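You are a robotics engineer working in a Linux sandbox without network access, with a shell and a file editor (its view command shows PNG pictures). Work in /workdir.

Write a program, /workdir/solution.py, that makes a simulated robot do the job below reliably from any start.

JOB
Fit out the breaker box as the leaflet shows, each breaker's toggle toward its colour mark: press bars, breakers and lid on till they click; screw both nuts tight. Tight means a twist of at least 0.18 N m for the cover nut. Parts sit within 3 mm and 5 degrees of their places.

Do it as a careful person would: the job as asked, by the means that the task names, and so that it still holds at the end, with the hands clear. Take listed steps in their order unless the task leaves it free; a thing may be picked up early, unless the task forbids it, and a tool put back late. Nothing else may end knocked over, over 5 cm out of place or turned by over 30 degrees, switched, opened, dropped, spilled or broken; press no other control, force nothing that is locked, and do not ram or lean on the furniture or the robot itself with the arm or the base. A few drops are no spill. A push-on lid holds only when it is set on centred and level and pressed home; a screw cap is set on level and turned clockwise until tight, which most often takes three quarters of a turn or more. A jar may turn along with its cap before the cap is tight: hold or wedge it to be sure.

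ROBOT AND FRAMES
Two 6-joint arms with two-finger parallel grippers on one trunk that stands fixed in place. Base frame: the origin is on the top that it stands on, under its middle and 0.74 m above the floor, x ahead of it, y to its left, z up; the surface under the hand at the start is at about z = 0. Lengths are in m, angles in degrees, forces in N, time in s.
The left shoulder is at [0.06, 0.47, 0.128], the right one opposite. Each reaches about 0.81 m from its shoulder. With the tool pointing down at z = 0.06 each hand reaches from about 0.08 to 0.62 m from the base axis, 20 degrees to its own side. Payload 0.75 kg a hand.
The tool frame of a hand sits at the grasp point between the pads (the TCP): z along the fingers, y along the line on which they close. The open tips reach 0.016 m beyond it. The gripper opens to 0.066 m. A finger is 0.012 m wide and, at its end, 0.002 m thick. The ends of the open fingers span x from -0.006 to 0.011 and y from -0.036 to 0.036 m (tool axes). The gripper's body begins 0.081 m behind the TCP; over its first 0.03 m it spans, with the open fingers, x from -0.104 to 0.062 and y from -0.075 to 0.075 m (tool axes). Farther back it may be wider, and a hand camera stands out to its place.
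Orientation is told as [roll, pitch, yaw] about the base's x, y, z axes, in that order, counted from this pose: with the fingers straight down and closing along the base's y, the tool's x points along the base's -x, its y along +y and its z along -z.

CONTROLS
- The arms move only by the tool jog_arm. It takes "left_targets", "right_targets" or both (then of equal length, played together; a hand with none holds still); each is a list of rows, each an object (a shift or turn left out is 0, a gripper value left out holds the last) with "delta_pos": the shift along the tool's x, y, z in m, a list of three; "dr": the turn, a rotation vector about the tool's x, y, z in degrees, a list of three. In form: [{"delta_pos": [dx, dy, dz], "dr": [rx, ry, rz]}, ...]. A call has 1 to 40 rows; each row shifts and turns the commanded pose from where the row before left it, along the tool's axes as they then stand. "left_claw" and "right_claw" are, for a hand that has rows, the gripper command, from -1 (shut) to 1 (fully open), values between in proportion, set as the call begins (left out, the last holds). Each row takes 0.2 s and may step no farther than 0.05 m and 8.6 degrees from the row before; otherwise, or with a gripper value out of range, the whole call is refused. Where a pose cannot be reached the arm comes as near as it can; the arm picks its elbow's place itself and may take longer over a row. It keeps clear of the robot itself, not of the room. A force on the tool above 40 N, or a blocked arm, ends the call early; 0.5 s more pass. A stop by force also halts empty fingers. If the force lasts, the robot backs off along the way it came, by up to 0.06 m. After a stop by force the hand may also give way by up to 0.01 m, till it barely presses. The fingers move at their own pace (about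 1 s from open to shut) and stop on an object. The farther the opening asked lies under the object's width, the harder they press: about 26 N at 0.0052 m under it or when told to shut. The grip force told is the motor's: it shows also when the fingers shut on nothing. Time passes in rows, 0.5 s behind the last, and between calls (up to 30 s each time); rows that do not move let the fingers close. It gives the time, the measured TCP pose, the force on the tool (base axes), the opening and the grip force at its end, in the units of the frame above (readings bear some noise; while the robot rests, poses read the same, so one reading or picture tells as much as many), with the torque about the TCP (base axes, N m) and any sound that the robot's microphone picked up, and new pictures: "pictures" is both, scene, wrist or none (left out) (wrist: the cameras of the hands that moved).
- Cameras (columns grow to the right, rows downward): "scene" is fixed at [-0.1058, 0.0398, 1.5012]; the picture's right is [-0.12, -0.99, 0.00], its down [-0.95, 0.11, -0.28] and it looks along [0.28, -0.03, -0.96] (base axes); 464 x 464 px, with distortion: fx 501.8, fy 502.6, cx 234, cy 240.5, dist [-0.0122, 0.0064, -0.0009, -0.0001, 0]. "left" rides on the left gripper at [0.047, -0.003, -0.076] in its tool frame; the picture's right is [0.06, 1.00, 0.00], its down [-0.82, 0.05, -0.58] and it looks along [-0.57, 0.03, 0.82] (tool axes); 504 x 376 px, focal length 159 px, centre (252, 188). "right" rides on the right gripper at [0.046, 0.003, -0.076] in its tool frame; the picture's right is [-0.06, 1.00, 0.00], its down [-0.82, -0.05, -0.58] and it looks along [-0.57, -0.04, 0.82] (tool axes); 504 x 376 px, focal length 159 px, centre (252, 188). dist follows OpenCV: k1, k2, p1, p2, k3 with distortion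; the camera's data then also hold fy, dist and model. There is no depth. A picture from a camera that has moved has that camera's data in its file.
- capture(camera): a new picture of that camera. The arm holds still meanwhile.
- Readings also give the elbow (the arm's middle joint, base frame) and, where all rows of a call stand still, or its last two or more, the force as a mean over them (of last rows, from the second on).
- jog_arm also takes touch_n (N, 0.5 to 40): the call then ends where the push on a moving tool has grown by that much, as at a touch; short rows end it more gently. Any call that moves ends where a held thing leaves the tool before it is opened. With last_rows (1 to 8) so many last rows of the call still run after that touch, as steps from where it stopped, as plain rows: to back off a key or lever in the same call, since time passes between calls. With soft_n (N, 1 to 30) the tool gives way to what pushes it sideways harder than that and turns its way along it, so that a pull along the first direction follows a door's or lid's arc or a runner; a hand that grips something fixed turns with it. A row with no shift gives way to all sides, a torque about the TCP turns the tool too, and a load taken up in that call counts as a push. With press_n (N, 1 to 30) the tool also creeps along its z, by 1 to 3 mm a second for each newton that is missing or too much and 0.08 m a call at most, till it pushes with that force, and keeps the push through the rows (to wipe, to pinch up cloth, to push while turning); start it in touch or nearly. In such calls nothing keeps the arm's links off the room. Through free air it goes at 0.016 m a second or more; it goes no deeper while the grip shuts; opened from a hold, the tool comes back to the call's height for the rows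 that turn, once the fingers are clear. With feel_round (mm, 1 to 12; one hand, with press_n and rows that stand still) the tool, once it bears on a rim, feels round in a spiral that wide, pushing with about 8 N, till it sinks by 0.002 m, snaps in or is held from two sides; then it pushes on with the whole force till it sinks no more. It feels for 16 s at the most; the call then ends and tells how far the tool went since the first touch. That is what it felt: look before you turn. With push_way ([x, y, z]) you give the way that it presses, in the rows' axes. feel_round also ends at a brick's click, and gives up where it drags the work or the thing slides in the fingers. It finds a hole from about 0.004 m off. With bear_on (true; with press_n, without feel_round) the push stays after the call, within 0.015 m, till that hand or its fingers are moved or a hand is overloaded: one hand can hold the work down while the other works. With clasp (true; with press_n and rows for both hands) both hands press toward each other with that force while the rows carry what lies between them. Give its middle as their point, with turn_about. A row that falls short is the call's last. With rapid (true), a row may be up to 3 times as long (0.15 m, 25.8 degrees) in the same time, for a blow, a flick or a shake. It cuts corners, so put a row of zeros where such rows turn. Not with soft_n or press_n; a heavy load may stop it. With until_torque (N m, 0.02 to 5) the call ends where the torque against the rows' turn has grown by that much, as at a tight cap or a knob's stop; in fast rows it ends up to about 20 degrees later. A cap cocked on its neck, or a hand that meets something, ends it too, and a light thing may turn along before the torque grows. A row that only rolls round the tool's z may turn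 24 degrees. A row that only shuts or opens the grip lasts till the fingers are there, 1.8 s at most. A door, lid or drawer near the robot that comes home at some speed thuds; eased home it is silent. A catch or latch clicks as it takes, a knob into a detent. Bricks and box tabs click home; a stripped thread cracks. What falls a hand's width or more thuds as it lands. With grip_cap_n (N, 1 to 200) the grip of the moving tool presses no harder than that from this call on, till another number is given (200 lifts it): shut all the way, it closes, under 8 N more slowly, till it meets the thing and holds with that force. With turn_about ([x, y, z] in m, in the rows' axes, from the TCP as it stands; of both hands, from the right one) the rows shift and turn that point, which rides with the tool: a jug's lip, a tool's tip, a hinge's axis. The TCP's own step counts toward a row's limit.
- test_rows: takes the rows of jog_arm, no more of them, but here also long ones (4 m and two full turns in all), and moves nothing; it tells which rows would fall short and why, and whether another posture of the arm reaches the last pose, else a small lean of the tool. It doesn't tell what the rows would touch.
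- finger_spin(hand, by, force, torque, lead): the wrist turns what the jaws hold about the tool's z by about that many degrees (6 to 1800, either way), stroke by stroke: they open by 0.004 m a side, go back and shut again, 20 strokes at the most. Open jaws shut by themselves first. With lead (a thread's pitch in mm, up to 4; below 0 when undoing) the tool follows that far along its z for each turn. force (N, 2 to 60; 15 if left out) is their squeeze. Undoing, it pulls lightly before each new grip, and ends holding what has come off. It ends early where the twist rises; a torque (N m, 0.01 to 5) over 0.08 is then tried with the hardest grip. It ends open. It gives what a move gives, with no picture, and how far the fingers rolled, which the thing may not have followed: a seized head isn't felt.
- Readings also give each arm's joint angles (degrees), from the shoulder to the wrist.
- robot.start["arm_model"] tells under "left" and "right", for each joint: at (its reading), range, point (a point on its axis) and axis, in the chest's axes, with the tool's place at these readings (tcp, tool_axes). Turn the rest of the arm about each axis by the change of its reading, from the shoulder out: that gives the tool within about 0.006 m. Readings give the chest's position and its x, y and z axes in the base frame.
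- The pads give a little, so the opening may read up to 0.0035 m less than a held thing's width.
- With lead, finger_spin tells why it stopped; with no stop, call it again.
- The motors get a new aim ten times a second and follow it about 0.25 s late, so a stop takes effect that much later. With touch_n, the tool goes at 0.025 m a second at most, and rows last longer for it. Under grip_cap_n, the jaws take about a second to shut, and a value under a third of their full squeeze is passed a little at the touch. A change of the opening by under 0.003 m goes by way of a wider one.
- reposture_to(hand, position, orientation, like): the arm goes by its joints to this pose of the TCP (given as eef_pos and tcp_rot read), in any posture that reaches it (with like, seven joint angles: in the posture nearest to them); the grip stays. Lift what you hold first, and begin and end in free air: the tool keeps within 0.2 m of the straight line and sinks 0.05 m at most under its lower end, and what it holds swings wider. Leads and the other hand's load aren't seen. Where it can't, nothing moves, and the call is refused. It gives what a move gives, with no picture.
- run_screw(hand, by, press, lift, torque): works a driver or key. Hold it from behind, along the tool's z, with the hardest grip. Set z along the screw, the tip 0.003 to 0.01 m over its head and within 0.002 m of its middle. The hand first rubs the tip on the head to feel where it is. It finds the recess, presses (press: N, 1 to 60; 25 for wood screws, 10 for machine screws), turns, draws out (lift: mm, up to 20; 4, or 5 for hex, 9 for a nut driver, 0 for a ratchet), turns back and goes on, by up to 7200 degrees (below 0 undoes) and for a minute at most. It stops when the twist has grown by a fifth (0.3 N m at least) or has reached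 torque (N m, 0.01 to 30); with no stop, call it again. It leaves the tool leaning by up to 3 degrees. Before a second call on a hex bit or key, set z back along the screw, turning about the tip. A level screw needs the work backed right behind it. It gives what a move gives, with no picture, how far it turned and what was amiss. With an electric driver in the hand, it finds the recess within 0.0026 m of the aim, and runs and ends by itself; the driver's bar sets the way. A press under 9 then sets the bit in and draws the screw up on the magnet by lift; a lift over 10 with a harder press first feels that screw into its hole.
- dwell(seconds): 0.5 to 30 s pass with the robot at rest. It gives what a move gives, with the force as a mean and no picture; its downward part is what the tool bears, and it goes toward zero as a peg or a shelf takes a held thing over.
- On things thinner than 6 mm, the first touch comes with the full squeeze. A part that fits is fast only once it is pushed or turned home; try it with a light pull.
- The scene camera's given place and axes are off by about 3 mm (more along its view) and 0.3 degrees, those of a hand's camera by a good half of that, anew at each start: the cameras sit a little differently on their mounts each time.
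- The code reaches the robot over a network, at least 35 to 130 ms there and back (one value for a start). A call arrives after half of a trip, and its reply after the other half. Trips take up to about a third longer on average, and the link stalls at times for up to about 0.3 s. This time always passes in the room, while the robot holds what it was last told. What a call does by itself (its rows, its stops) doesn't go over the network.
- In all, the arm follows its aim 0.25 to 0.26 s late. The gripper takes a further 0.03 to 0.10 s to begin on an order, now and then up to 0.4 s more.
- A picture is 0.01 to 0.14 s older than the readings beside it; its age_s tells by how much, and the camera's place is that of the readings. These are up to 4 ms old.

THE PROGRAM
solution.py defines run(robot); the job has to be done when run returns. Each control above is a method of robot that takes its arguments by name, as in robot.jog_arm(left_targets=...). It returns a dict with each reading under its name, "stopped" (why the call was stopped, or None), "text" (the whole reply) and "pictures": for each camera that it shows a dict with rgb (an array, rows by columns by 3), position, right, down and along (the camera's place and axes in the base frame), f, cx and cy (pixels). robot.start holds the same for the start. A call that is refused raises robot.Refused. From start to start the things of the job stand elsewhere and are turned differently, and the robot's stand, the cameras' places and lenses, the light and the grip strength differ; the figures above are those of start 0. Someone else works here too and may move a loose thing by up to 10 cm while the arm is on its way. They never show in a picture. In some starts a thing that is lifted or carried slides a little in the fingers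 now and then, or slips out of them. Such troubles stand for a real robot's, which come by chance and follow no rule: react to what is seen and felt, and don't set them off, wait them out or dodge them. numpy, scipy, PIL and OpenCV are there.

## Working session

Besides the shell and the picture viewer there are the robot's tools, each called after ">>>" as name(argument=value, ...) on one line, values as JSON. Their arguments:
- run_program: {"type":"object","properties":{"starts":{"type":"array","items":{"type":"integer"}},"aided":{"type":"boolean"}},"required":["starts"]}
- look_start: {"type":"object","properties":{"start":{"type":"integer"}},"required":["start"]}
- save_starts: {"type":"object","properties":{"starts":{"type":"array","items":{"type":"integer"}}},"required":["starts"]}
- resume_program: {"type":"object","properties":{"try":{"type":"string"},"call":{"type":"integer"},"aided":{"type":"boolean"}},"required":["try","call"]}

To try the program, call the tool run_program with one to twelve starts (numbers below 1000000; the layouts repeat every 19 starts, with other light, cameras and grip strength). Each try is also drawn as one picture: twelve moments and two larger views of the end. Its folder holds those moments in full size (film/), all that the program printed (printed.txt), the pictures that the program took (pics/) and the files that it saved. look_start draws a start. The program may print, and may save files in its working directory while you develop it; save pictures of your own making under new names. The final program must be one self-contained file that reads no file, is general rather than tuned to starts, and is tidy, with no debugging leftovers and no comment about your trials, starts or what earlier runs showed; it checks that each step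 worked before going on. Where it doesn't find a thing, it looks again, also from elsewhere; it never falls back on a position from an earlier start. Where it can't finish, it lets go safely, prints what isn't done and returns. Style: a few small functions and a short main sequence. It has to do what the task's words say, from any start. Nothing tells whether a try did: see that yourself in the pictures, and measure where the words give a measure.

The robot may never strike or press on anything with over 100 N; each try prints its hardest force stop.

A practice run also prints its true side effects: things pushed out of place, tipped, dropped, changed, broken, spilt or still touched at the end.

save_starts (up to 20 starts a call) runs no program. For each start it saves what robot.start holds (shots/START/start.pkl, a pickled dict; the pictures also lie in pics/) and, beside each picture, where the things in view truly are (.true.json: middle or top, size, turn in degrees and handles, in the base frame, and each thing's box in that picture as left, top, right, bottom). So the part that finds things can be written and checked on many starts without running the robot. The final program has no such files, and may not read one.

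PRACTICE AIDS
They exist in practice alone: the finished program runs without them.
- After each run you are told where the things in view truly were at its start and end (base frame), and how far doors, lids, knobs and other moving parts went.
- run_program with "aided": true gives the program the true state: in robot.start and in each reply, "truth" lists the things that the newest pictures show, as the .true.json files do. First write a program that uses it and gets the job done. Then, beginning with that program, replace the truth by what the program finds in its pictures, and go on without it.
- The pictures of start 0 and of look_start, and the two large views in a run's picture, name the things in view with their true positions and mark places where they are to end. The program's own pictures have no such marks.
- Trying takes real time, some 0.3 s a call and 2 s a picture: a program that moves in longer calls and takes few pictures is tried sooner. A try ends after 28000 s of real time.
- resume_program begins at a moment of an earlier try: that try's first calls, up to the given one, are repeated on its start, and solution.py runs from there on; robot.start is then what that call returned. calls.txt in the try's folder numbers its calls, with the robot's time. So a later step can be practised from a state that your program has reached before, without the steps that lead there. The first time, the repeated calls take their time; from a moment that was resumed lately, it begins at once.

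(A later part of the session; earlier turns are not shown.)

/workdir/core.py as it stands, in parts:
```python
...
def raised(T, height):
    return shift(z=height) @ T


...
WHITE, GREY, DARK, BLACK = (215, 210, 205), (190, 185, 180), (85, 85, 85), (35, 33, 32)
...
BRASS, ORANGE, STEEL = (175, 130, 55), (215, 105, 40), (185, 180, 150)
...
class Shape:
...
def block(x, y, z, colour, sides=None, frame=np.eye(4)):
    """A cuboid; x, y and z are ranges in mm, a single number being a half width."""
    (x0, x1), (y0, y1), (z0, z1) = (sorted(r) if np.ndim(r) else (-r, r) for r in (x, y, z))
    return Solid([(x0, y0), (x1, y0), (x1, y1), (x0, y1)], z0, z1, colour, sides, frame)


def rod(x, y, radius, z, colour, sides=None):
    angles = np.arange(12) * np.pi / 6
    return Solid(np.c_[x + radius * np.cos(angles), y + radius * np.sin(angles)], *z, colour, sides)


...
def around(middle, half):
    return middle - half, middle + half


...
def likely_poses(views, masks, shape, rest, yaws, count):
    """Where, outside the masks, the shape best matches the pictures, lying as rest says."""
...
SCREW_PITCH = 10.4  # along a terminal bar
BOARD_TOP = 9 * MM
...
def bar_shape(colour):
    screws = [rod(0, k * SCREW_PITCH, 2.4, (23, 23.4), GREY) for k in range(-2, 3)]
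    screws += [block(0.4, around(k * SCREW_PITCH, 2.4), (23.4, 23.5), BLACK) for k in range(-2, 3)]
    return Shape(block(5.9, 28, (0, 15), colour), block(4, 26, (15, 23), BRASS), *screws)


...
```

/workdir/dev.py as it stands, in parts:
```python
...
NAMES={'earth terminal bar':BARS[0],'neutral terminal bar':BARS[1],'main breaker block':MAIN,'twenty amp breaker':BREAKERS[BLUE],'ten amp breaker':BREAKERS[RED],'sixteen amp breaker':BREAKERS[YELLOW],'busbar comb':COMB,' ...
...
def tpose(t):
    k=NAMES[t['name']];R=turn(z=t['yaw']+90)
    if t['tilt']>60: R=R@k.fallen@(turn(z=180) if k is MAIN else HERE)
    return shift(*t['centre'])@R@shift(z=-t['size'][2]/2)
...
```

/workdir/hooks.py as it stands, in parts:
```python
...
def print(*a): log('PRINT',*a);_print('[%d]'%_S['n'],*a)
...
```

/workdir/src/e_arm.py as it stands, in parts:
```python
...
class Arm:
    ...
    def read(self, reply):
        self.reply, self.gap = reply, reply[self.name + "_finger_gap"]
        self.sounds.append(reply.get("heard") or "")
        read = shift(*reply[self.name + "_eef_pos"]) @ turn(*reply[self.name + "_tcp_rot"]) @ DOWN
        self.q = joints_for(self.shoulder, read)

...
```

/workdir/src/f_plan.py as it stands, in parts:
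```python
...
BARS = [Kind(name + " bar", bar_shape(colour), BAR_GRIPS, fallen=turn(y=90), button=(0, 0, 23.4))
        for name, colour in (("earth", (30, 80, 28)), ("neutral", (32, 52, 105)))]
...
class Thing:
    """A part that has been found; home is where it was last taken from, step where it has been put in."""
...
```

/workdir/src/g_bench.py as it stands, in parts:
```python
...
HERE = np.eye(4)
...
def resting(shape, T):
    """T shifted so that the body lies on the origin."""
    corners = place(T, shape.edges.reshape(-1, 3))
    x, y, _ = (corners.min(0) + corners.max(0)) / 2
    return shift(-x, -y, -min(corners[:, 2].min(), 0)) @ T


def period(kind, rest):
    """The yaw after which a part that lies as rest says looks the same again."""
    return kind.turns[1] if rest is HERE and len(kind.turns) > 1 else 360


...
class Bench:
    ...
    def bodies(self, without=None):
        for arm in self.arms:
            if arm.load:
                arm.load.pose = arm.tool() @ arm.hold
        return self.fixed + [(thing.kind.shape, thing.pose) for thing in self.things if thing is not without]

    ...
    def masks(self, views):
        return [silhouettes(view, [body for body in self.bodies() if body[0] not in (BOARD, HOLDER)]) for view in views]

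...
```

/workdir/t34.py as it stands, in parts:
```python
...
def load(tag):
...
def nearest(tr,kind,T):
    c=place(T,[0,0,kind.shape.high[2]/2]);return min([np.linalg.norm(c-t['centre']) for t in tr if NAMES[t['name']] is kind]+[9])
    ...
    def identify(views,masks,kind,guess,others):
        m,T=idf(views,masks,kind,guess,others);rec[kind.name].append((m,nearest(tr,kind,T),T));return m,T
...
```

```bash
cd /workdir; rm -f try.py; cat > r36.sh <<'EOF'
export OMP_NUM_THREADS=1 OPENBLAS_NUM_THREADS=1; (python3 $1 017_start0 015_start2 015_start3 015_start4 015_start5 015_start7 019_start24 019_start36 018_start19 > o1.txt 2>&1 & python3 $1 017_start1 015_start9 015_start12 015_start13 015_start17 015_start18 019_start28 019_start31 018_start21 > o2.txt 2>&1; wait); cat o1.txt o2.txt
EOF
cat > t50.py <<'EOF'
# bars: rank of the true place among the guesses, merit, best false merit - for model variants
exec(open('t34.py').read().split("if __name__")[0])
def variant(v):
    for kind,top,side in zip(BARS,((30,80,28),(32,52,105)),((80,135,70),(65,100,165))):
        screws=[rod(0,k*SCREW_PITCH,2.5,(22.5,23.4),GREY) for k in range(-2,3)]+[block(.35,around(k*SCREW_PITCH,2.5),(23.4,23.5),BLACK) for k in range(-2,3)]
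        mid=tuple((np.add(top,side))/2)
        kind.shape=[bar_shape(top),Shape(block(5.8,27.8,(0,15.5),top,side),block(4.1,26,(15.5,22.5),BRASS,(140,100,35)),*screws),Shape(block(5.8,27.8,(0,15.5),top,mid),block(4.1,26,(15.5,22.5),BRASS,(155,112,42)),*screws)][v]
for tag in sys.argv[1:]:
    b,views,tr=load(tag);views=views[:24];o=[]
    b.things=[Thing(NAMES[x['name']],tpose(x)) for x in tr if NAMES[x['name']] not in BARS];masks=b.masks(views);others=b.bodies()
    for v in range(3):
      variant(v);o.append('||')
      for kind in BARS:
        t=[t for t in tr if NAMES[t['name']] is kind][0];rest=HERE if t['tilt']<60 else kind.fallen
        P=likely_poses(views,masks,kind.shape,raised(resting(kind.shape,rest),.7*BOARD_TOP),period(kind,rest),8)
        R=[identify(views,masks,kind,T,others) for T in P];d=[nearest(tr,kind,T) for m,T in R]
        k=next((k for k in range(len(P)) if d[k]<.005),None)
        o.append('%s/%.2f'%('NONE   ' if k is None else '#%d %.2f'%(k,max(m for (m,T),x in zip(R,d) if x<.005)),max([m for (m,T),x in zip(R,d) if x>=.005]+[0])))
    print(tag.ljust(12),' '.join(o),flush=True)
EOF
time sh r36.sh t50.py
```

```text
017_start0   || #0 0.29/0.00 #1 0.22/0.00 || #0 0.34/0.02 #1 0.29/0.00 || #0 0.36/0.00 #1 0.29/0.00
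015_start2   || #0 0.14/0.00 #1 0.19/0.00 || #0 0.20/0.02 #1 0.24/0.00 || #0 0.21/0.00 #1 0.24/0.00
015_start3   || #0 0.29/0.01 NONE   /0.16 || #0 0.36/0.07 NONE   /0.15 || #0 0.36/0.06 NONE   /0.14
015_start4   || NONE   /0.16 #0 0.19/-0.00 || #1 0.26/0.11 #0 0.20/0.00 || #1 0.26/0.11 #0 0.20/0.00
015_start5   || #1 0.27/0.00 #0 0.24/0.00 || #1 0.30/0.00 #0 0.23/0.00 || #1 0.36/0.00 #0 0.25/0.00
015_start7   || #0 0.23/0.00 #1 0.19/0.00 || #0 0.27/0.00 #1 0.26/0.00 || #0 0.27/0.00 #1 0.25/0.00
019_start24  || #0 0.25/0.00 #1 0.19/0.00 || #0 0.29/0.00 #1 0.26/0.00 || #0 0.31/0.00 NONE   /0.20
019_start36  || NONE   /0.00 #0 0.22/0.00 || #0 0.51/0.01 #0 0.28/-0.00 || #1 0.43/0.05 #0 0.26/-0.00
018_start19  || #0 0.31/0.00 NONE   /0.27 || #0 0.35/0.00 NONE   /0.32 || #0 0.37/0.00 NONE   /0.33
017_start1   || #0 0.26/0.07 #1 0.25/0.00 || #0 0.29/0.02 #0 0.27/0.00 || #0 0.30/0.00 #0 0.27/0.00
015_start9   || #1 0.24/0.16 #0 0.22/0.00 || #1 0.27/0.20 NONE   /0.27 || #1 0.29/0.21 NONE   /0.25
015_start12  || NONE   /0.21 NONE   /0.18 || NONE   /0.27 NONE   /0.17 || NONE   /0.28 NONE   /0.16
015_start13  || #1 0.23/0.07 #0 0.26/0.00 || NONE   /0.26 #0 0.27/0.00 || NONE   /0.27 #0 0.27/0.00
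015_start17  || NONE   /0.25 #0 0.23/0.00 || NONE   /0.46 #0 0.25/-0.00 || NONE   /0.39 #0 0.24/-0.00
015_start18  || #1 0.28/0.01 #0 0.21/0.00 || #1 0.33/0.08 #0 0.27/0.00 || #1 0.32/0.04 #0 0.25/0.00
019_start28  || #1 0.33/0.00 #0 0.28/0.00 || #1 0.35/0.00 #0 0.30/0.00 || #1 0.38/0.00 #0 0.30/0.00
019_start31  || NONE   /0.24 NONE   /0.27 || NONE   /0.28 NONE   /0.28 || NONE   /0.29 NONE   /0.28
018_start21  || #0 0.25/0.03 #1 0.24/0.00 || #0 0.29/0.13 #1 0.26/0.00 || #0 0.30/0.18 #1 0.25/0.00
real	5m7.403s
user	9m59.669s
sys	0m2.884s
```

```bash
cd /workdir; ls; wc -l src/*.py hooks.py; cat src/d_shapes.py
```

```text
ba0.py
boxposes.pkl
build.py
core.py
dev.py
dev0.py
dv.py
dv2.py
ed.py
exp.py
exp2.py
exp3.py
hooks.py
lg.py
models_dev.py
mont.py
o1.txt
o2.txt
old
pics
play.npy
r36.sh
runs
shots
solution.py
src
start0
t1.py
t10.py
t11.py
t12.py
t13.py
t14.py
t15.py
t16.py
t17.py
t18.py
t19.py
t2.py
t20.py
t21.py
t22.py
t23.py
t24.py
t25.py
t26.py
t27.py
t28.py
t29.py
t3.py
t30.py
t31.py
t32.py
t33.py
t34.py
t35.py
t36.py
t37.py
t38.py
t39.py
t4.py
t40.py
t41.py
t42.py
t43.py
t44.py
t45.py
t46.py
t47.py
t48.py
t49.py
t5.py
t50.py
t6.py
t7.py
t8.py
t9.py
tab.py
v
  113 src/a_geom.py
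   61 src/b_solid.py
   94 src/c2_search.py
  200 src/c_vision.py
   79 src/d_shapes.py
  214 src/e_arm.py
  137 src/f_plan.py
  242 src/g_bench.py
  399 src/h_job.py
  114 hooks.py
 1653 total


# ---------------------------------------------------------------- the things, in mm (x ahead, y left, as fitted)

PITCH, RAIL_SEAT, COVER_SEAT, STUD_Y = 18.2, 7.4, 13.5, 125.0
MARKS = (BLUE, RED, YELLOW, YELLOW, BLUE, RED, YELLOW)  # from the main block on
SCREW_PITCH = 10.4  # along a terminal bar
BOARD_TOP = 9 * MM


def box_shape():
    inner = (130, 128, 125)
    solids = [block(84, 144, (0, 4), GREY), *fence(0, 0, 85, 145, 3, (0, 13.5), WHITE, inner),
              block(17.7, 91, (4, 12), STEEL)]
    for slot, colour in enumerate((LABEL, LABEL) + MARKS):
        solids.append(block((-26, -50), around((4 - slot) * PITCH, 8), (4, 4.1), colour))
    for s in (-1, 1):
        solids += [rod(0, s * STUD_Y, 7, (4, 67.6), GREY), rod(0, s * STUD_Y, 2.5, (67.6, 86), GREY),
                   block(20, (s * 82.4, s * 90), (4, 29.2), DARK), *fence(-68, s * 50, 9, 31, 2.8, (4, 9), WHITE, inner),
                   block(around(-68, 6.2), around(s * 50, 28.2), (4, 4.1), DARK)]
    return Shape(*solids)


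def breaker_shape(colour, poles=(0,)):
    wide = 8.75 + max(poles)
    solids = [block(45, wide, (4.7, 43.7), WHITE), block(22.4, wide, (43.7, 65.5), colour),
              block((17.9, 45), wide, (0, 4.7), WHITE), block((-17.9, -45), wide, (0, 4.7), WHITE),
              block((-16, -1), wide - 2, (65.5, 65.6), BLACK), block((-14.6, -8.3), wide - 3.35, (65.5, 73.3), BLACK)]
    if len(poles) == 1:
        solids.append(block((8.5, 17.8), 7.8, (65.5, 65.6), LABEL))
    for y in poles:
        solids.append(block(around(40, 1.45), around(y, 4.7), (43.7, 43.8), BLACK))
        for x in (-34, 30):
            solids += [rod(x, y, 4, (43.7, 43.8), DARK), rod(x, y, 3, (43.7, 43.9), GREY)]
    return Shape(*solids)


def bar_shape(colour):
    screws = [rod(0, k * SCREW_PITCH, 2.4, (23, 23.4), GREY) for k in range(-2, 3)]
    screws += [block(0.4, around(k * SCREW_PITCH, 2.4), (23.4, 23.5), BLACK) for k in range(-2, 3)]
    return Shape(block(5.9, 28, (0, 15), colour), block(4, 26, (15, 23), BRASS), *screws)


def cover_shape():
    solids = [*fence(0, 0, 26.2, 86, 3.2, (54.6, 72.6), WHITE), *fence(0, 0, 85, 145, 3, (0, 54.6), WHITE)]
    for s in (-1, 1):
        solids += [block((s * 26.2, s * 85), 145, (54.6, 57.6), WHITE), block(26.2, (s * 86, s * 145), (54.6, 57.6), WHITE),
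                   rod(0, s * STUD_Y, 3.3, (57.6, 57.7), DARK)]
        solids += [block(around(s * (51.1 + 6 * k), 1), 60, (57.6, 57.7), DARK) for k in range(4)]
    return Shape(*solids)


def lid_shape():
    frame = fence(0, 0, 29.3, 89, 2.9, (0, 7.2), (90, 90, 92))
    for wall in frame:
        wall.colours[2:] = BLACK
    return Shape(*frame, block(5.8, 19.8, (9, 22.6), (105, 105, 107), BLACK))


def comb_shape():
    return Shape(block(3, 81, (10.1, 25), ORANGE))


def nut_shape():
    return Shape(rod(0, 0, 12.4, (0, 17.8), (55, 55, 55)), rod(0, 0, 5.3, (17.8, 17.9), (200, 150, 55)),
                 rod(0, 0, 3.2, (17.8, 18), BLACK))


BOX = box_shape()
BOARD = Shape(block((-120, 240), 450, (-9, 0), MAT))
BRACKETS = Shape(*(block((i * x, i * 91.5), (j * y, j * 151.5), (0, 13), WOOD)
                   for i in (-1, 1) for j in (-1, 1) for x, y in ((85.5, 119.5), (59.5, 145.5))))
TABLE_TOP = Shape(block(900, 900, (-50, 0), WOOD))
HOLDER = Shape(block(8.8, 75.3, (0, 10.8), (125, 95, 65)))
LEAFLET = Shape(block((0, 300), 210, (-2, 0), LABEL, frame=turn(y=-60)),
                Solid([(0, 0), (280, 0), (150, 257)], -209, 209, GREY, frame=turn(x=90)))
WALLS = Shape(block((465, 600), 800, (0, 900), GREY), *(block((-500, 600), (s * 668, s * 800), (0, 900), GREY) for s in (-1, 1)))
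STAND = Shape(rod(0, 0, 45, (0, 40), GREY), rod(0, 0, 22, (0, 600), DARK))
ARM_BASE = Shape(rod(0, 0, 108, (0, 15), BLACK), rod(0, 0, 62, (0, 165), BLACK))
```

```bash
cd /workdir; cat src/f_plan.py
```

```text
# ---------------------------------------------------------------- room for the hand

def cloud(x, y, z, spacing):
    """Points on the faces of a cuboid given by ranges in mm."""
    axes = [np.linspace(a, b, int(np.ceil((b - a) / spacing)) + 1) for a, b in (x, y, z)]
    grid = np.stack(np.meshgrid(*axes), -1).reshape(-1, 3)
    return MM * grid[((grid == grid.min(0)) | (grid == grid.max(0))).any(1)]


FINGER_POINTS = np.concatenate([cloud((-1 - 20 * k, 10 + 13 * k), (5 * k, 2.5 + 20 * k), (16 - 66 * k,) * 2, 6 + 10 * k)
                                for k in (0, 0.06, 0.12, 0.2, 0.3, 0.42, 0.55, 0.7, 0.85, 1, 1.2)])
HAND_POINTS = np.concatenate([cloud((-22, 26), (-75, 75), (-100, -81), 15), cloud((-104, -30), (-24, 24), (-135, -98), 15),
                              cloud((36, 62), (-12, 12), (-90, -70), 12), cloud((-25, 28), (-32, 32), (-230, -100), 25)])
ELBOW_POINTS = 0.05 * np.r_[np.eye(3), -np.eye(3)]


def hand_points(*gaps):
    fingers = np.concatenate([FINGER_POINTS + [0, gap / 2, 0] for gap in gaps])
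    return np.concatenate([fingers, fingers * [1, -1, 1], HAND_POINTS])


def arm_points(arm, T, points):
    """The tool's points and the elbow, with the tool at T."""
    return np.r_[place(T, points), chain(arm.shoulder, arm.joints(T))[2][:3, 3] + ELBOW_POINTS]


def clearance(points, bodies, enough=0.02):
    """How near the points come to one of the bodies."""
    least, middle = enough, points.mean(0)
    radius = np.linalg.norm(points - middle, axis=1).max() + enough
    for shape, T in bodies:
        back = inv(T)
        centre = place(back, middle)
        if np.linalg.norm(centre - np.clip(centre, shape.low, shape.high)) < radius:
            local = place(back, points)
            local = local[np.all((local > shape.low - enough) & (local < shape.high + enough), 1)]
            if len(local):
                least = min(least, np.maximum.reduceat(local @ shape.normals.T - shape.offsets, shape.firsts, 1).min())
    return least


def awkwardness(arm, T):
    """0 for a pose that is easy for the arm, infinite for one out of reach."""
    stretch = arm.stretch(T)
    if stretch > 0.595 or T[2, 2] > -0.55:
        return np.inf
    q = arm.joints(T)
    if (q < JOINT_RANGE[0] + 0.1).any() or (q > JOINT_RANGE[1] - 0.1).any() or q[4] < 0.3 or abs(q[3]) > 1.6:
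        return np.inf
    return (max(0.0, stretch - 0.55) / 0.03) ** 2 + (max(0.0, abs(q[5]) - 2.4) / 0.4) ** 2


def stance_cost(arm, T, points, bodies, rise):
    """The cost of standing at T among the bodies, and of rising from there."""
    cost = awkwardness(arm, T)
    if cost < np.inf:
        cost += 0.3 * awkwardness(arm, raised(T, rise))
    if cost < np.inf:
        room = clearance(arm_points(arm, T, points), bodies)
        cost += np.inf if room < 0.5 * MM else (4 * MM / room) ** 2 + (np.degrees(np.arccos(-0.999999 * T[2, 2])) / 35) ** 2
    return cost


# ---------------------------------------------------------------- kinds of parts, and the leaflet's steps

PAD = MM * np.array([4.5, 0.0, 11.0])  # between the pads, just behind the fingertips, in the tool's frame
CORNERS = MM * np.array([(9.0, 0.0, 16.0), (0.0, 0.0, 16.0)])  # of the shut fingertips; the lower one presses


class Grip:
    """The tool's pose in a part's frame; sizes in mm, low being the height of the lowest fingertip."""

    def __init__(self, low, yaw, lean, aside, width, spare, cost):
        height = low + 5 * np.cos(np.radians(lean)) + 5.5 * abs(np.sin(np.radians(lean)))
        self.tool = turn(z=yaw) @ shift(aside * MM, 0, height * MM) @ turn(y=lean) @ DOWN @ shift(*-PAD)
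        self.width, self.opening = width * MM, min(FULL_GAP, (width + 2 * spare) * MM)
        self.cost = cost + 0.1 * abs(aside)
        self.taking, self.leaving = hand_points(self.opening, self.width), hand_points(self.width + 5 * MM, self.width)


def grips(low, width, spare, yaws=(90,), asides=(0,), cost=0.0):
    leans = [*range(-50, 51, 5), -105, -90, -75, -60, 60, 75, 90, 105]
    return [Grip(low, yaw, lean, aside, width, spare, cost) for yaw, lean, aside in itertools.product(yaws, leans, asides)]


class Kind:
    """turns are the yaws that leave a part the same; fallen tips it on its side; button is where it is pressed (mm)."""

    def __init__(self, name, shape, holds, turns=(0, 180), fallen=None, button=None):
        self.name, self.shape, self.turns, self.fallen, self.button = name, shape, turns, fallen, button
        self.points = cloud(*np.c_[shape.low, shape.high] / MM, 15)
        self.grips = [g for g in holds if clearance(place(g.tool, hand_points(g.opening)), [(shape, np.eye(4))]) > 3 * MM]


BAR_GRIPS = grips(10.5, 12, 6) + grips(10.5, 12, 2.7, cost=3.0) + grips(4, 56, 5, (0,), (-3, 0, 3), 2.0)
NOSE_GRIPS = grips(48, 45, 8, (90, -90), (-2, 0, 2))
BARS = [Kind(name + " bar", bar_shape(colour), BAR_GRIPS, fallen=turn(y=90), button=(0, 0, 23.4))
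        for name, colour in (("earth", (30, 80, 28)), ("neutral", (32, 52, 105)))]
BREAKERS = {colour: Kind(name + " breaker", breaker_shape(colour), NOSE_GRIPS, (0,), turn(x=90), (6, 0, 65.5))
            for name, colour in (("yellow", YELLOW), ("red", RED), ("blue", BLUE))}
MAIN = Kind("main block", breaker_shape(WHITE, (-9.1, 9.1)), NOSE_GRIPS, (0,), turn(x=90), (6, 0, 65.5))
COMB = Kind("comb", comb_shape(), grips(13, 6, 6))
COVER = Kind("cover", cover_shape(), grips(61, 52.4, 7))
NUT = Kind("nut", nut_shape(), grips(4, 25, 8), range(0, 360, 30), turn(x=90))
LID = Kind("lid", lid_shape(), grips(10.5, 12, 6), button=(0, 0, 22.6))
KINDS = [COVER, COMB, *BREAKERS.values(), MAIN, LID, *BARS, NUT]  # the plainest first
LOOK_ALIKES = [BARS, list(BREAKERS.values())]
NUT_RUN = 6.5 * MM  # from where a nut comes to rest on its stud down to the cover


class Step:
    """A part's seat in the box and the height over it at which the part first meets the box, in mm.

    To spare its neighbour, a part on the rail comes down in a lane beside its seat and is set on a little aside."""

    def __init__(self, kind, seat, rim, lane=0.0, aside=0.0):
        self.kind, self.seat = kind, shift(*MM * np.array(seat))
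        self.rim, self.lane, self.aside = rim * MM, lane * MM, aside * MM


STEPS = [Step(BARS[0], (-68, 50, 4), 5), Step(BARS[1], (-68, -50, 4), 5),
         Step(MAIN, (0, 3.5 * PITCH, RAIL_SEAT), 4.6, -3, -1.2),
         *(Step(BREAKERS[mark], (0, (2 - k) * PITCH, RAIL_SEAT), 4.6, -3, -1.2) for k, mark in enumerate(MARKS[:-1])),
         Step(BREAKERS[MARKS[-1]], (0, -4 * PITCH, RAIL_SEAT), 21.8, -3),
         Step(COMB, (40, 0, RAIL_SEAT + 33.6), 10),
         Step(COVER, (0, 0, COVER_SEAT), 18.4),
         *(Step(NUT, (0, y, COVER_SEAT + 57.6 + NUT_RUN / MM), 8.4) for y in (STUD_Y, -STUD_Y)),
         Step(LID, (0, 0, COVER_SEAT + 65.4), 7.2)]


class Thing:
    """A part that has been found; home is where it was last taken from, step where it has been put in."""

    def __init__(self, kind, T):
        self.kind, self.pose, self.home, self.step = kind, T, T, None
```

```bash
cd /workdir; cat src/a_geom.py src/b_solid.py src/c_vision.py
```

```text
import collections
import contextlib
import itertools
import re

import cv2
import numpy as np
from scipy.ndimage import gaussian_filter
from scipy.spatial.transform import Rotation

MM = 0.001
UP = np.array([0.0, 0.0, 1.0])


# ---------------------------------------------------------------- poses (4 x 4 matrices)

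def turn(x=0.0, y=0.0, z=0.0):
    """Turn about the fixed x, y and z axes, in that order (degrees)."""
    return pose(Rotation.from_euler("xyz", [x, y, z], degrees=True).as_matrix())


def shift(x=0.0, y=0.0, z=0.0):
    return pose(np.eye(3), [x, y, z])


def pose(axes, origin=(0.0, 0.0, 0.0)):
    T = np.eye(4)
    T[:3, :3], T[:3, 3] = axes, origin
    return T


def inv(T):
    return pose(T[:3, :3].T, -T[:3, :3].T @ T[:3, 3])


def place(T, points):
    return np.asarray(points, float) @ T[:3, :3].T + T[:3, 3]


def nudged(T, step):
    """T shifted by step[:3] and turned about its own origin by step[3:] (outer axes, radians)."""
    return pose(Rotation.from_rotvec(step[3:]).as_matrix() @ T[:3, :3], T[:3, 3] + step[:3])


def step_between(A, B):
    """The step that nudges A into B."""
    return np.r_[B[:3, 3] - A[:3, 3], Rotation.from_matrix(B[:3, :3] @ A[:3, :3].T).as_rotvec()]


def apart(A, B):
    """Distance (m) and angle (degrees) between two poses."""
    step = step_between(A, B)
    return np.linalg.norm(step[:3]), np.degrees(np.linalg.norm(step[3:]))


def heading(T):
    return np.degrees(np.arctan2(T[1, 0], T[0, 0]))


def raised(T, height):
    return shift(z=height) @ T


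def unit(v):
    return v / np.maximum(np.linalg.norm(v, axis=-1, keepdims=True), 1e-12)


DOWN = turn(y=180)  # the tool with its fingers straight down, closing along y


# ---------------------------------------------------------------- arm kinematics

def spin(axis, angle):
    c, s = np.cos(angle), np.sin(angle)
    i, j = (axis + 1) % 3, (axis + 2) % 3
    T = np.eye(4)
    T[i, i], T[i, j], T[j, i], T[j, j] = c, -s, s, c
    return T


UPPER_ARM, FOREARM, HAND = (0.06, 0.3), 0.3, 0.1997
JOINT_AXES = (2, 1, 1, 0, 1, 0)
LINKS = (shift(), shift(), shift(UPPER_ARM[0], 0, UPPER_ARM[1]), shift(), shift(FOREARM), shift())
FLANGE = shift(HAND) @ turn(y=90)
JOINT_RANGE = np.radians([[-170, -100, -76, -170, -100, -170], [170, 67, 84, 170, 122, 170]])


def chain(shoulder, q):
    """The frames of the six joints and, last, of the tool."""
    T, frames = shift(*shoulder), []
    for link, axis, angle in zip(LINKS, JOINT_AXES, q):
        T = T @ link @ spin(axis, angle)
        frames.append(T)
    return frames + [T @ FLANGE]


def jacobian(shoulder, q):
    frames = chain(shoulder, q)
    axes = np.array([T[:3, axis] for T, axis in zip(frames, JOINT_AXES)])
    levers = frames[-1][:3, 3] - np.array([T[:3, 3] for T in frames[:-1]])
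    return np.c_[np.cross(axes, levers), axes].T


def joints_for(shoulder, T):
    """Joint angles for a tool pose; a pose out of reach gives the stretched arm."""
    wrist = T[:3, 3] - HAND * T[:3, 2] - shoulder
    out, upper = np.hypot(*wrist[:2]), np.hypot(*UPPER_ARM)
    span, offset = np.linalg.norm(wrist), np.arctan2(*UPPER_ARM)
    bend = np.arccos(np.clip((span ** 2 - upper ** 2 - FOREARM ** 2) / (2 * upper * FOREARM), -1, 1))
    lead = np.arctan2(FOREARM * np.sin(bend), upper + FOREARM * np.cos(bend))
    q = [np.arctan2(wrist[1], wrist[0]), np.arctan2(out, wrist[2]) - lead - offset, bend + offset - np.pi / 2]
    R = (spin(2, q[0]) @ spin(1, q[1] + q[2])).T[:3, :3] @ T[:3, :3] @ FLANGE[:3, :3].T
    return np.r_[q, np.arctan2(R[1, 0], -R[2, 0]), np.arccos(np.clip(R[0, 0], -1, 1)), np.arctan2(R[0, 1], R[0, 2])]


# ---------------------------------------------------------------- shapes

WHITE, GREY, DARK, BLACK = (215, 210, 205), (190, 185, 180), (85, 85, 85), (35, 33, 32)
BLUE, RED, YELLOW, GREEN = (60, 100, 160), (175, 50, 55), (225, 185, 55), (45, 115, 45)
BRASS, ORANGE, STEEL = (175, 130, 55), (215, 105, 40), (185, 180, 150)
WOOD, MAT, LABEL = (190, 150, 100), (80, 110, 85), (232, 227, 222)
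SIDE_LIGHT = 0.62


class Solid:
    """A convex upright prism, given in mm: its outline (anticlockwise), bottom, top and colours."""

    def __init__(self, outline, bottom, top, colour, sides=None, frame=np.eye(4)):
        outline, n = np.asarray(outline, float) * MM, len(outline)
        low, high = (np.c_[outline, np.full(n, z * MM)] for z in (bottom, top))
        normals = np.r_[[UP, -UP], unit(np.cross(np.roll(low, -1, 0) - low, UP))]
        edges = [np.stack([high, np.roll(high, -1, 0)], 1)]
        if top - bottom > 0.5:
            edges += [np.stack([low, np.roll(low, -1, 0)], 1), np.stack([low, high], 1)]
        self.corners, self.edges = place(frame, np.r_[low, high]), place(frame, np.concatenate(edges))
        self.normals = normals @ frame[:3, :3].T
        self.offsets = (self.normals * place(frame, np.r_[high[:1], low[:1], low])).sum(1)
        self.colours = np.array([colour] * 2 + [sides or colour] * n, float)


class Shape:
    def __init__(self, *solids):
        self.solids = solids
        self.edges = np.concatenate([s.edges for s in solids])
        corners = np.concatenate([s.corners for s in solids])
        self.low, self.high = corners.min(0), corners.max(0)
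        bulky = [s for s in solids if np.ptp(s.corners, axis=0).min() > MM]
        self.normals, self.offsets = (np.concatenate([getattr(s, k) for s in bulky]) for k in ("normals", "offsets"))
        self.firsts = np.cumsum([0] + [len(s.offsets) for s in bulky[:-1]])


def block(x, y, z, colour, sides=None, frame=np.eye(4)):
    """A cuboid; x, y and z are ranges in mm, a single number being a half width."""
    (x0, x1), (y0, y1), (z0, z1) = (sorted(r) if np.ndim(r) else (-r, r) for r in (x, y, z))
    return Solid([(x0, y0), (x1, y0), (x1, y1), (x0, y1)], z0, z1, colour, sides, frame)


def rod(x, y, radius, z, colour, sides=None):
    angles = np.arange(12) * np.pi / 6
    return Solid(np.c_[x + radius * np.cos(angles), y + radius * np.sin(angles)], *z, colour, sides)


def fence(x, y, half_x, half_y, wall, z, colour, inside=None):
    """Four walls round the point x, y, with the given outer half sizes."""
    walls = []
    for s in (-1, 1):
        walls += [block((x + s * half_x, x + s * (half_x - wall)), (y - half_y, y + half_y), z, colour),
                  block((x - half_x, x + half_x), (y + s * half_y, y + s * (half_y - wall)), z, colour)]
        walls[-2].colours[4 + s], walls[-1].colours[3 - s] = (inside or colour,) * 2
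    return walls


def around(middle, half):
    return middle - half, middle + half


# ---------------------------------------------------------------- pictures

class View:
    """One picture with its camera; self.pose maps the camera's axes into the base frame."""

    def __init__(self, picture):
        axes = np.array([picture[k] for k in ("right", "down", "along")], float).T
        self.pose = pose(Rotation.from_matrix(axes).as_matrix(), picture["position"])
        self.focal = np.array([picture["f"], picture.get("fy", picture["f"])], float)
        self.centre = np.array([picture["cx"], picture["cy"]]) - 0.5
        self.rgb = np.asarray(picture["rgb"], np.float32)
        if picture.get("dist") is not None:
            K = np.array([[self.focal[0], 0, self.centre[0]], [0, self.focal[1], self.centre[1]], [0, 0, 1]])
            self.rgb = cv2.undistort(self.rgb, K, np.asarray(picture["dist"], float))
        self.size = np.array(self.rgb.shape[1::-1])
        self.hidden = np.zeros(self.rgb.shape[:2], np.float32)

    def project(self, points):
        """Pixels and depths of points."""
        local = place(inv(self.pose), points)
        return local[..., :2] / np.maximum(local[..., 2:], 1e-4) * self.focal + self.centre, local[..., 2]

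    def rays(self, uv):
        flat = (uv - self.centre) / self.focal
        return np.concatenate([flat, np.ones_like(flat[..., :1])], -1) @ self.pose[:3, :3].T

    def at_height(self, uv, z):
        rays = self.rays(np.asarray(uv, float))
        return self.pose[:3, 3] + rays * (z - self.pose[2, 3]) / np.minimum(rays[..., 2:], -1e-3)

    def inside(self, uv, margin=0):
        return np.all((uv >= margin) & (uv <= self.size - 1 - margin), -1)


def sample(image, uv):
    uv = np.asarray(uv, np.float32)
    return cv2.remap(image, uv[..., 0], uv[..., 1], cv2.INTER_LINEAR, borderMode=cv2.BORDER_REPLICATE)


def cast(view, bodies, uv):
    """Colour, depth and index of the body that each pixel sees; bodies are (shape, pose) pairs."""
    flat = uv.reshape(-1, 2)
    rays, (u, v) = view.rays(flat), flat.T.copy()
    depth, owner = np.full(len(flat), 9.0), np.full(len(flat), -1)
    colour = np.tile(WOOD, (len(flat), 1)).astype(np.float32)
    for index, (shape, T) in enumerate(bodies):
        eye = place(inv(T), view.pose[:3, 3])
        for solid in shape.solids:
            corners, far = view.project(place(T, solid.corners))
            if far.max() < 0.005:
                continue
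            (u0, v0), (u1, v1) = (corners.min(0), corners.max(0)) if far.min() > 0.005 else ((-1e9,) * 2, (1e9,) * 2)
            near = np.flatnonzero((u >= u0) & (u <= u1) & (v >= v0) & (v <= v1))
            if not len(near):
                continue
            normals = solid.normals @ T[:3, :3].T
            slope = normals @ rays[near].T + 1e-12
            reach = (solid.offsets - solid.normals @ eye)[:, None] / slope
            entries = np.where(slope < 0, reach, -9.0)
            entry = entries.max(0)
            hit = (entry < np.where(slope > 0, reach, 9.0).min(0)) & (entry > 0) & (entry < depth[near])
            shaded = solid.colours * (SIDE_LIGHT + (1 - SIDE_LIGHT) * normals[:, 2:])
            depth[near[hit]], owner[near[hit]] = entry[hit], index
            colour[near[hit]] = shaded[entries[:, hit].argmax(0)]
    shape = uv.shape[:-1]
    return colour.reshape(*shape, 3), depth.reshape(shape), owner.reshape(shape)


# ---------------------------------------------------------------- matching a shape's edges with a picture

STEP, HALF = 0.5, 7  # an edge's profile: its spacing in pixels, and its points on either side
CHANNELS = np.array([[0.5, 0.65, 0.35], [0.75, -0.75, 0.0], [0.3, 0.3, -0.6]], np.float32).T


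def edge_points(view, bodies, spacing):
    """Points along the bodies' edges, evenly spread in the picture, with the edges' directions."""
    ends = np.concatenate([place(T, shape.edges) for shape, T in bodies])
    lengths = np.linalg.norm(ends[:, 1] - ends[:, 0], axis=1)
    counts = np.ceil(lengths / MM).astype(int)
    edge = np.repeat(np.arange(len(ends)), counts)
    share = (np.arange(len(edge)) - np.repeat(np.cumsum(counts) - counts, counts) + 0.5) / counts[edge]
    along = (ends[:, 1] - ends[:, 0])[edge]
    points = ends[edge, 0] + share[:, None] * along
    uv, depth = view.project(points)
    tangent = view.project(points + 0.01 * along / counts[edge, None])[0] - uv
    seen = view.inside(uv, 3) & (depth > 0.02)
    travelled = np.cumsum(100 * np.linalg.norm(tangent, axis=1) * seen) // spacing
    keep = np.flatnonzero(np.diff(travelled, prepend=0) > 0)
    return points[keep], unit(tangent[keep]) @ [[0, 1], [-1, 0]]


def edge_matches(view, bodies, others, reach, scale=1.0, spacing=3.0):
    """For points on the visible edges: how well the picture agrees at each shift across the edge."""
    points, normal = edge_points(view, bodies, spacing * scale)
    if len(points):
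        uv, depth = view.project(points)
        colour, seen, _ = cast(view, bodies + others, uv[:, None] + normal[:, None] * [[-0.3], [0.3]])
        keep = (seen.max(1) > depth - 0.7 * MM) & (np.abs(colour[:, 0] - colour[:, 1]).sum(1) > 30)
        keep &= sample(view.hidden, uv[None])[0] == 0
        points, normal = points[keep], normal[keep]
    if len(points) < 4:
        return None
    uv = view.project(points)[0]

    def across(count, step=STEP):
        return uv[:, None] + normal[:, None] * (np.arange(-count, count + 1) * step * scale)[:, None]

    drawn = cast(view, bodies + others, across(2 * HALF + 6, STEP / 2) + normal[:, None] * STEP * scale / 4)[0]
    drawn = cv2.GaussianBlur(drawn @ CHANNELS, (13, 1), 3.0)
    expected = (drawn[:, 7:-4:2] + drawn[:, 8:-3:2] - drawn[:, 3:-8:2] - drawn[:, 4:-7:2]) / 2
    image = view.rgb if scale == 1 else cv2.GaussianBlur(view.rgb, (0, 0), 0.7 * np.sqrt(scale ** 2 - 1))
    shifts = int(np.ceil(reach / (STEP * scale)))
    line, sideways = across(HALF + shifts + 1), (normal @ [[0, 1], [-1, 0]])[:, None] * scale
    real = sum(sample(image, line + k * sideways) for k in (-1, 0, 1)) @ CHANNELS / 3
    real = real[:, 2:] - real[:, :-2]
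    real[sample(view.hidden, line[:, 1:-1]) > 0] = 0
    window = np.hanning(2 * HALF + 3)[1:-1].astype(np.float32)
    slid = np.lib.stride_tricks.sliding_window_view(real, 2 * HALF + 1, axis=1)
    agreement = np.einsum("nsck,nkc->ns", slid, expected * window[:, None])
    energy = np.lib.stride_tricks.sliding_window_view((real ** 2).sum(2), 2 * HALF + 1, axis=1) @ window
    agreement /= np.sqrt((energy + EDGE_NOISE) * ((expected ** 2).sum(2) @ window + 1)[:, None])
    return points, normal / (STEP * scale), np.maximum(agreement, 0) ** 2


EDGE_NOISE = 500.0


def pixel_rates(view, points, normal, origin):
    """How far each point moves across its edge for a shift of its body and a turn about origin."""
    uv, depth = view.project(points)
    local = np.c_[normal * view.focal, -(normal * (uv - view.centre)).sum(1)] / depth[:, None]
    rates = local @ view.pose[:3, :3].T
    return np.c_[rates, np.cross(points - origin, rates)]


def read_curves(curves, shifts):
    """The curves' values at the shifts (trials by points), zero beyond their ends."""
    padded = np.pad(curves, ((0, 0), (1, 1)))
    return padded[np.arange(len(curves)), np.clip(np.rint(shifts + padded.shape[1] // 2), 0, padded.shape[1] - 1).astype(int)]


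def peaks_near(curves, shifts, width):
    """Each curve's best peak near its shift: place and height."""
    middle, rows = curves.shape[1] // 2, np.arange(len(curves))
    offsets = np.arange(1, curves.shape[1] - 1) - middle
    is_peak = (curves[:, 1:-1] >= curves[:, :-2]) & (curves[:, 1:-1] > curves[:, 2:])
    best = (curves[:, 1:-1] * is_peak * np.exp(-0.5 * ((offsets - shifts[:, None]) / width) ** 2)).argmax(1)
    left, top, right = (curves[rows, best + k] for k in range(3))
    return offsets[best] + 0.5 * (right - left) / np.maximum(2 * top - left - right, 1e-6), top * is_peak[rows, best]


def spread(shifts_mm, turns_deg):
    """The covariance of a pose with these standard errors (one number or three for each)."""
    return np.diag(np.r_[np.ones(3) * shifts_mm * MM, np.radians(np.ones(3) * turns_deg)] ** 2)


def best_step(curves, rates, prior, rng):
    """Search the likely pose steps for the one at which most edges agree with the picture."""
    weight, mean, cov = np.linalg.inv(prior), np.zeros(6), prior
    for width in (3.0, 2.0, 1.5, 1.0, 0.5):
        steps = np.r_[[mean], mean + rng.standard_normal((700, 6)) @ np.linalg.cholesky(cov).T]
        smooth = cv2.GaussianBlur(curves, (13, 1), width)
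        merit = read_curves(smooth, steps @ rates.T).mean(1) - 0.002 * ((steps @ weight) * steps).sum(1)
        best = steps[np.argsort(-merit)[:20]]
        mean, cov = best[:4].mean(0), np.cov(best.T) + 0.03 * cov
    return mean


class Fit:
    """The pose of a group of bodies in a picture, found from a guess with covariance prior.

    bodies are (shape, pose in the group's frame); others hide them or lie behind them.
    score is the mean agreement of the visible edges, from 0 to 1."""

    def __init__(self, view, bodies, guess, prior, others=(), passes=((8, 1.0), (3, 1.0), (2, 1.0))):
        self.pose, self.cov, self.score, self.count = guess, prior, 0.0, 0
        self.evidence = np.zeros((6, 6))
        rng, weight = np.random.default_rng(0), np.linalg.inv(prior)
        for reach, scale in passes:
            found = edge_matches(view, [(s, self.pose @ T) for s, T in bodies], list(others), reach, scale)
            if found is None:
                self.score, self.count = 0.0, 0
                return
            points, normal, curves = found
            rates, gone = pixel_rates(view, points, normal, self.pose[:3, 3]), step_between(guess, self.pose)
            step = best_step(curves, rates, self.cov_to_search(prior, rates, reach / scale), rng) if reach > 3 else np.zeros(6)
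            for width in (2.5, 1.8, 1.2, 1.0):
                peak, height = peaks_near(curves, rates @ step, width)
                trust = height ** 2 * np.exp(-0.5 * ((peak - rates @ step) / width) ** 2)
                self.evidence = (rates.T * trust) @ rates / (2.0 + 0.03 * trust.sum())
                pull = rates.T @ (trust * peak) / (2.0 + 0.03 * trust.sum())
                step = np.linalg.solve(self.evidence + weight, pull - weight @ gone)
            self.pose, self.cov = nudged(self.pose, step), np.linalg.inv(self.evidence + weight)
            self.score, self.count = read_curves(curves, (rates @ step)[None]).mean(), len(points)

    @staticmethod
    def cov_to_search(prior, rates, reach):
        return np.linalg.inv(np.linalg.inv(prior) + rates.T @ rates / len(rates) / (reach / STEP / 1.5) ** 2)
```

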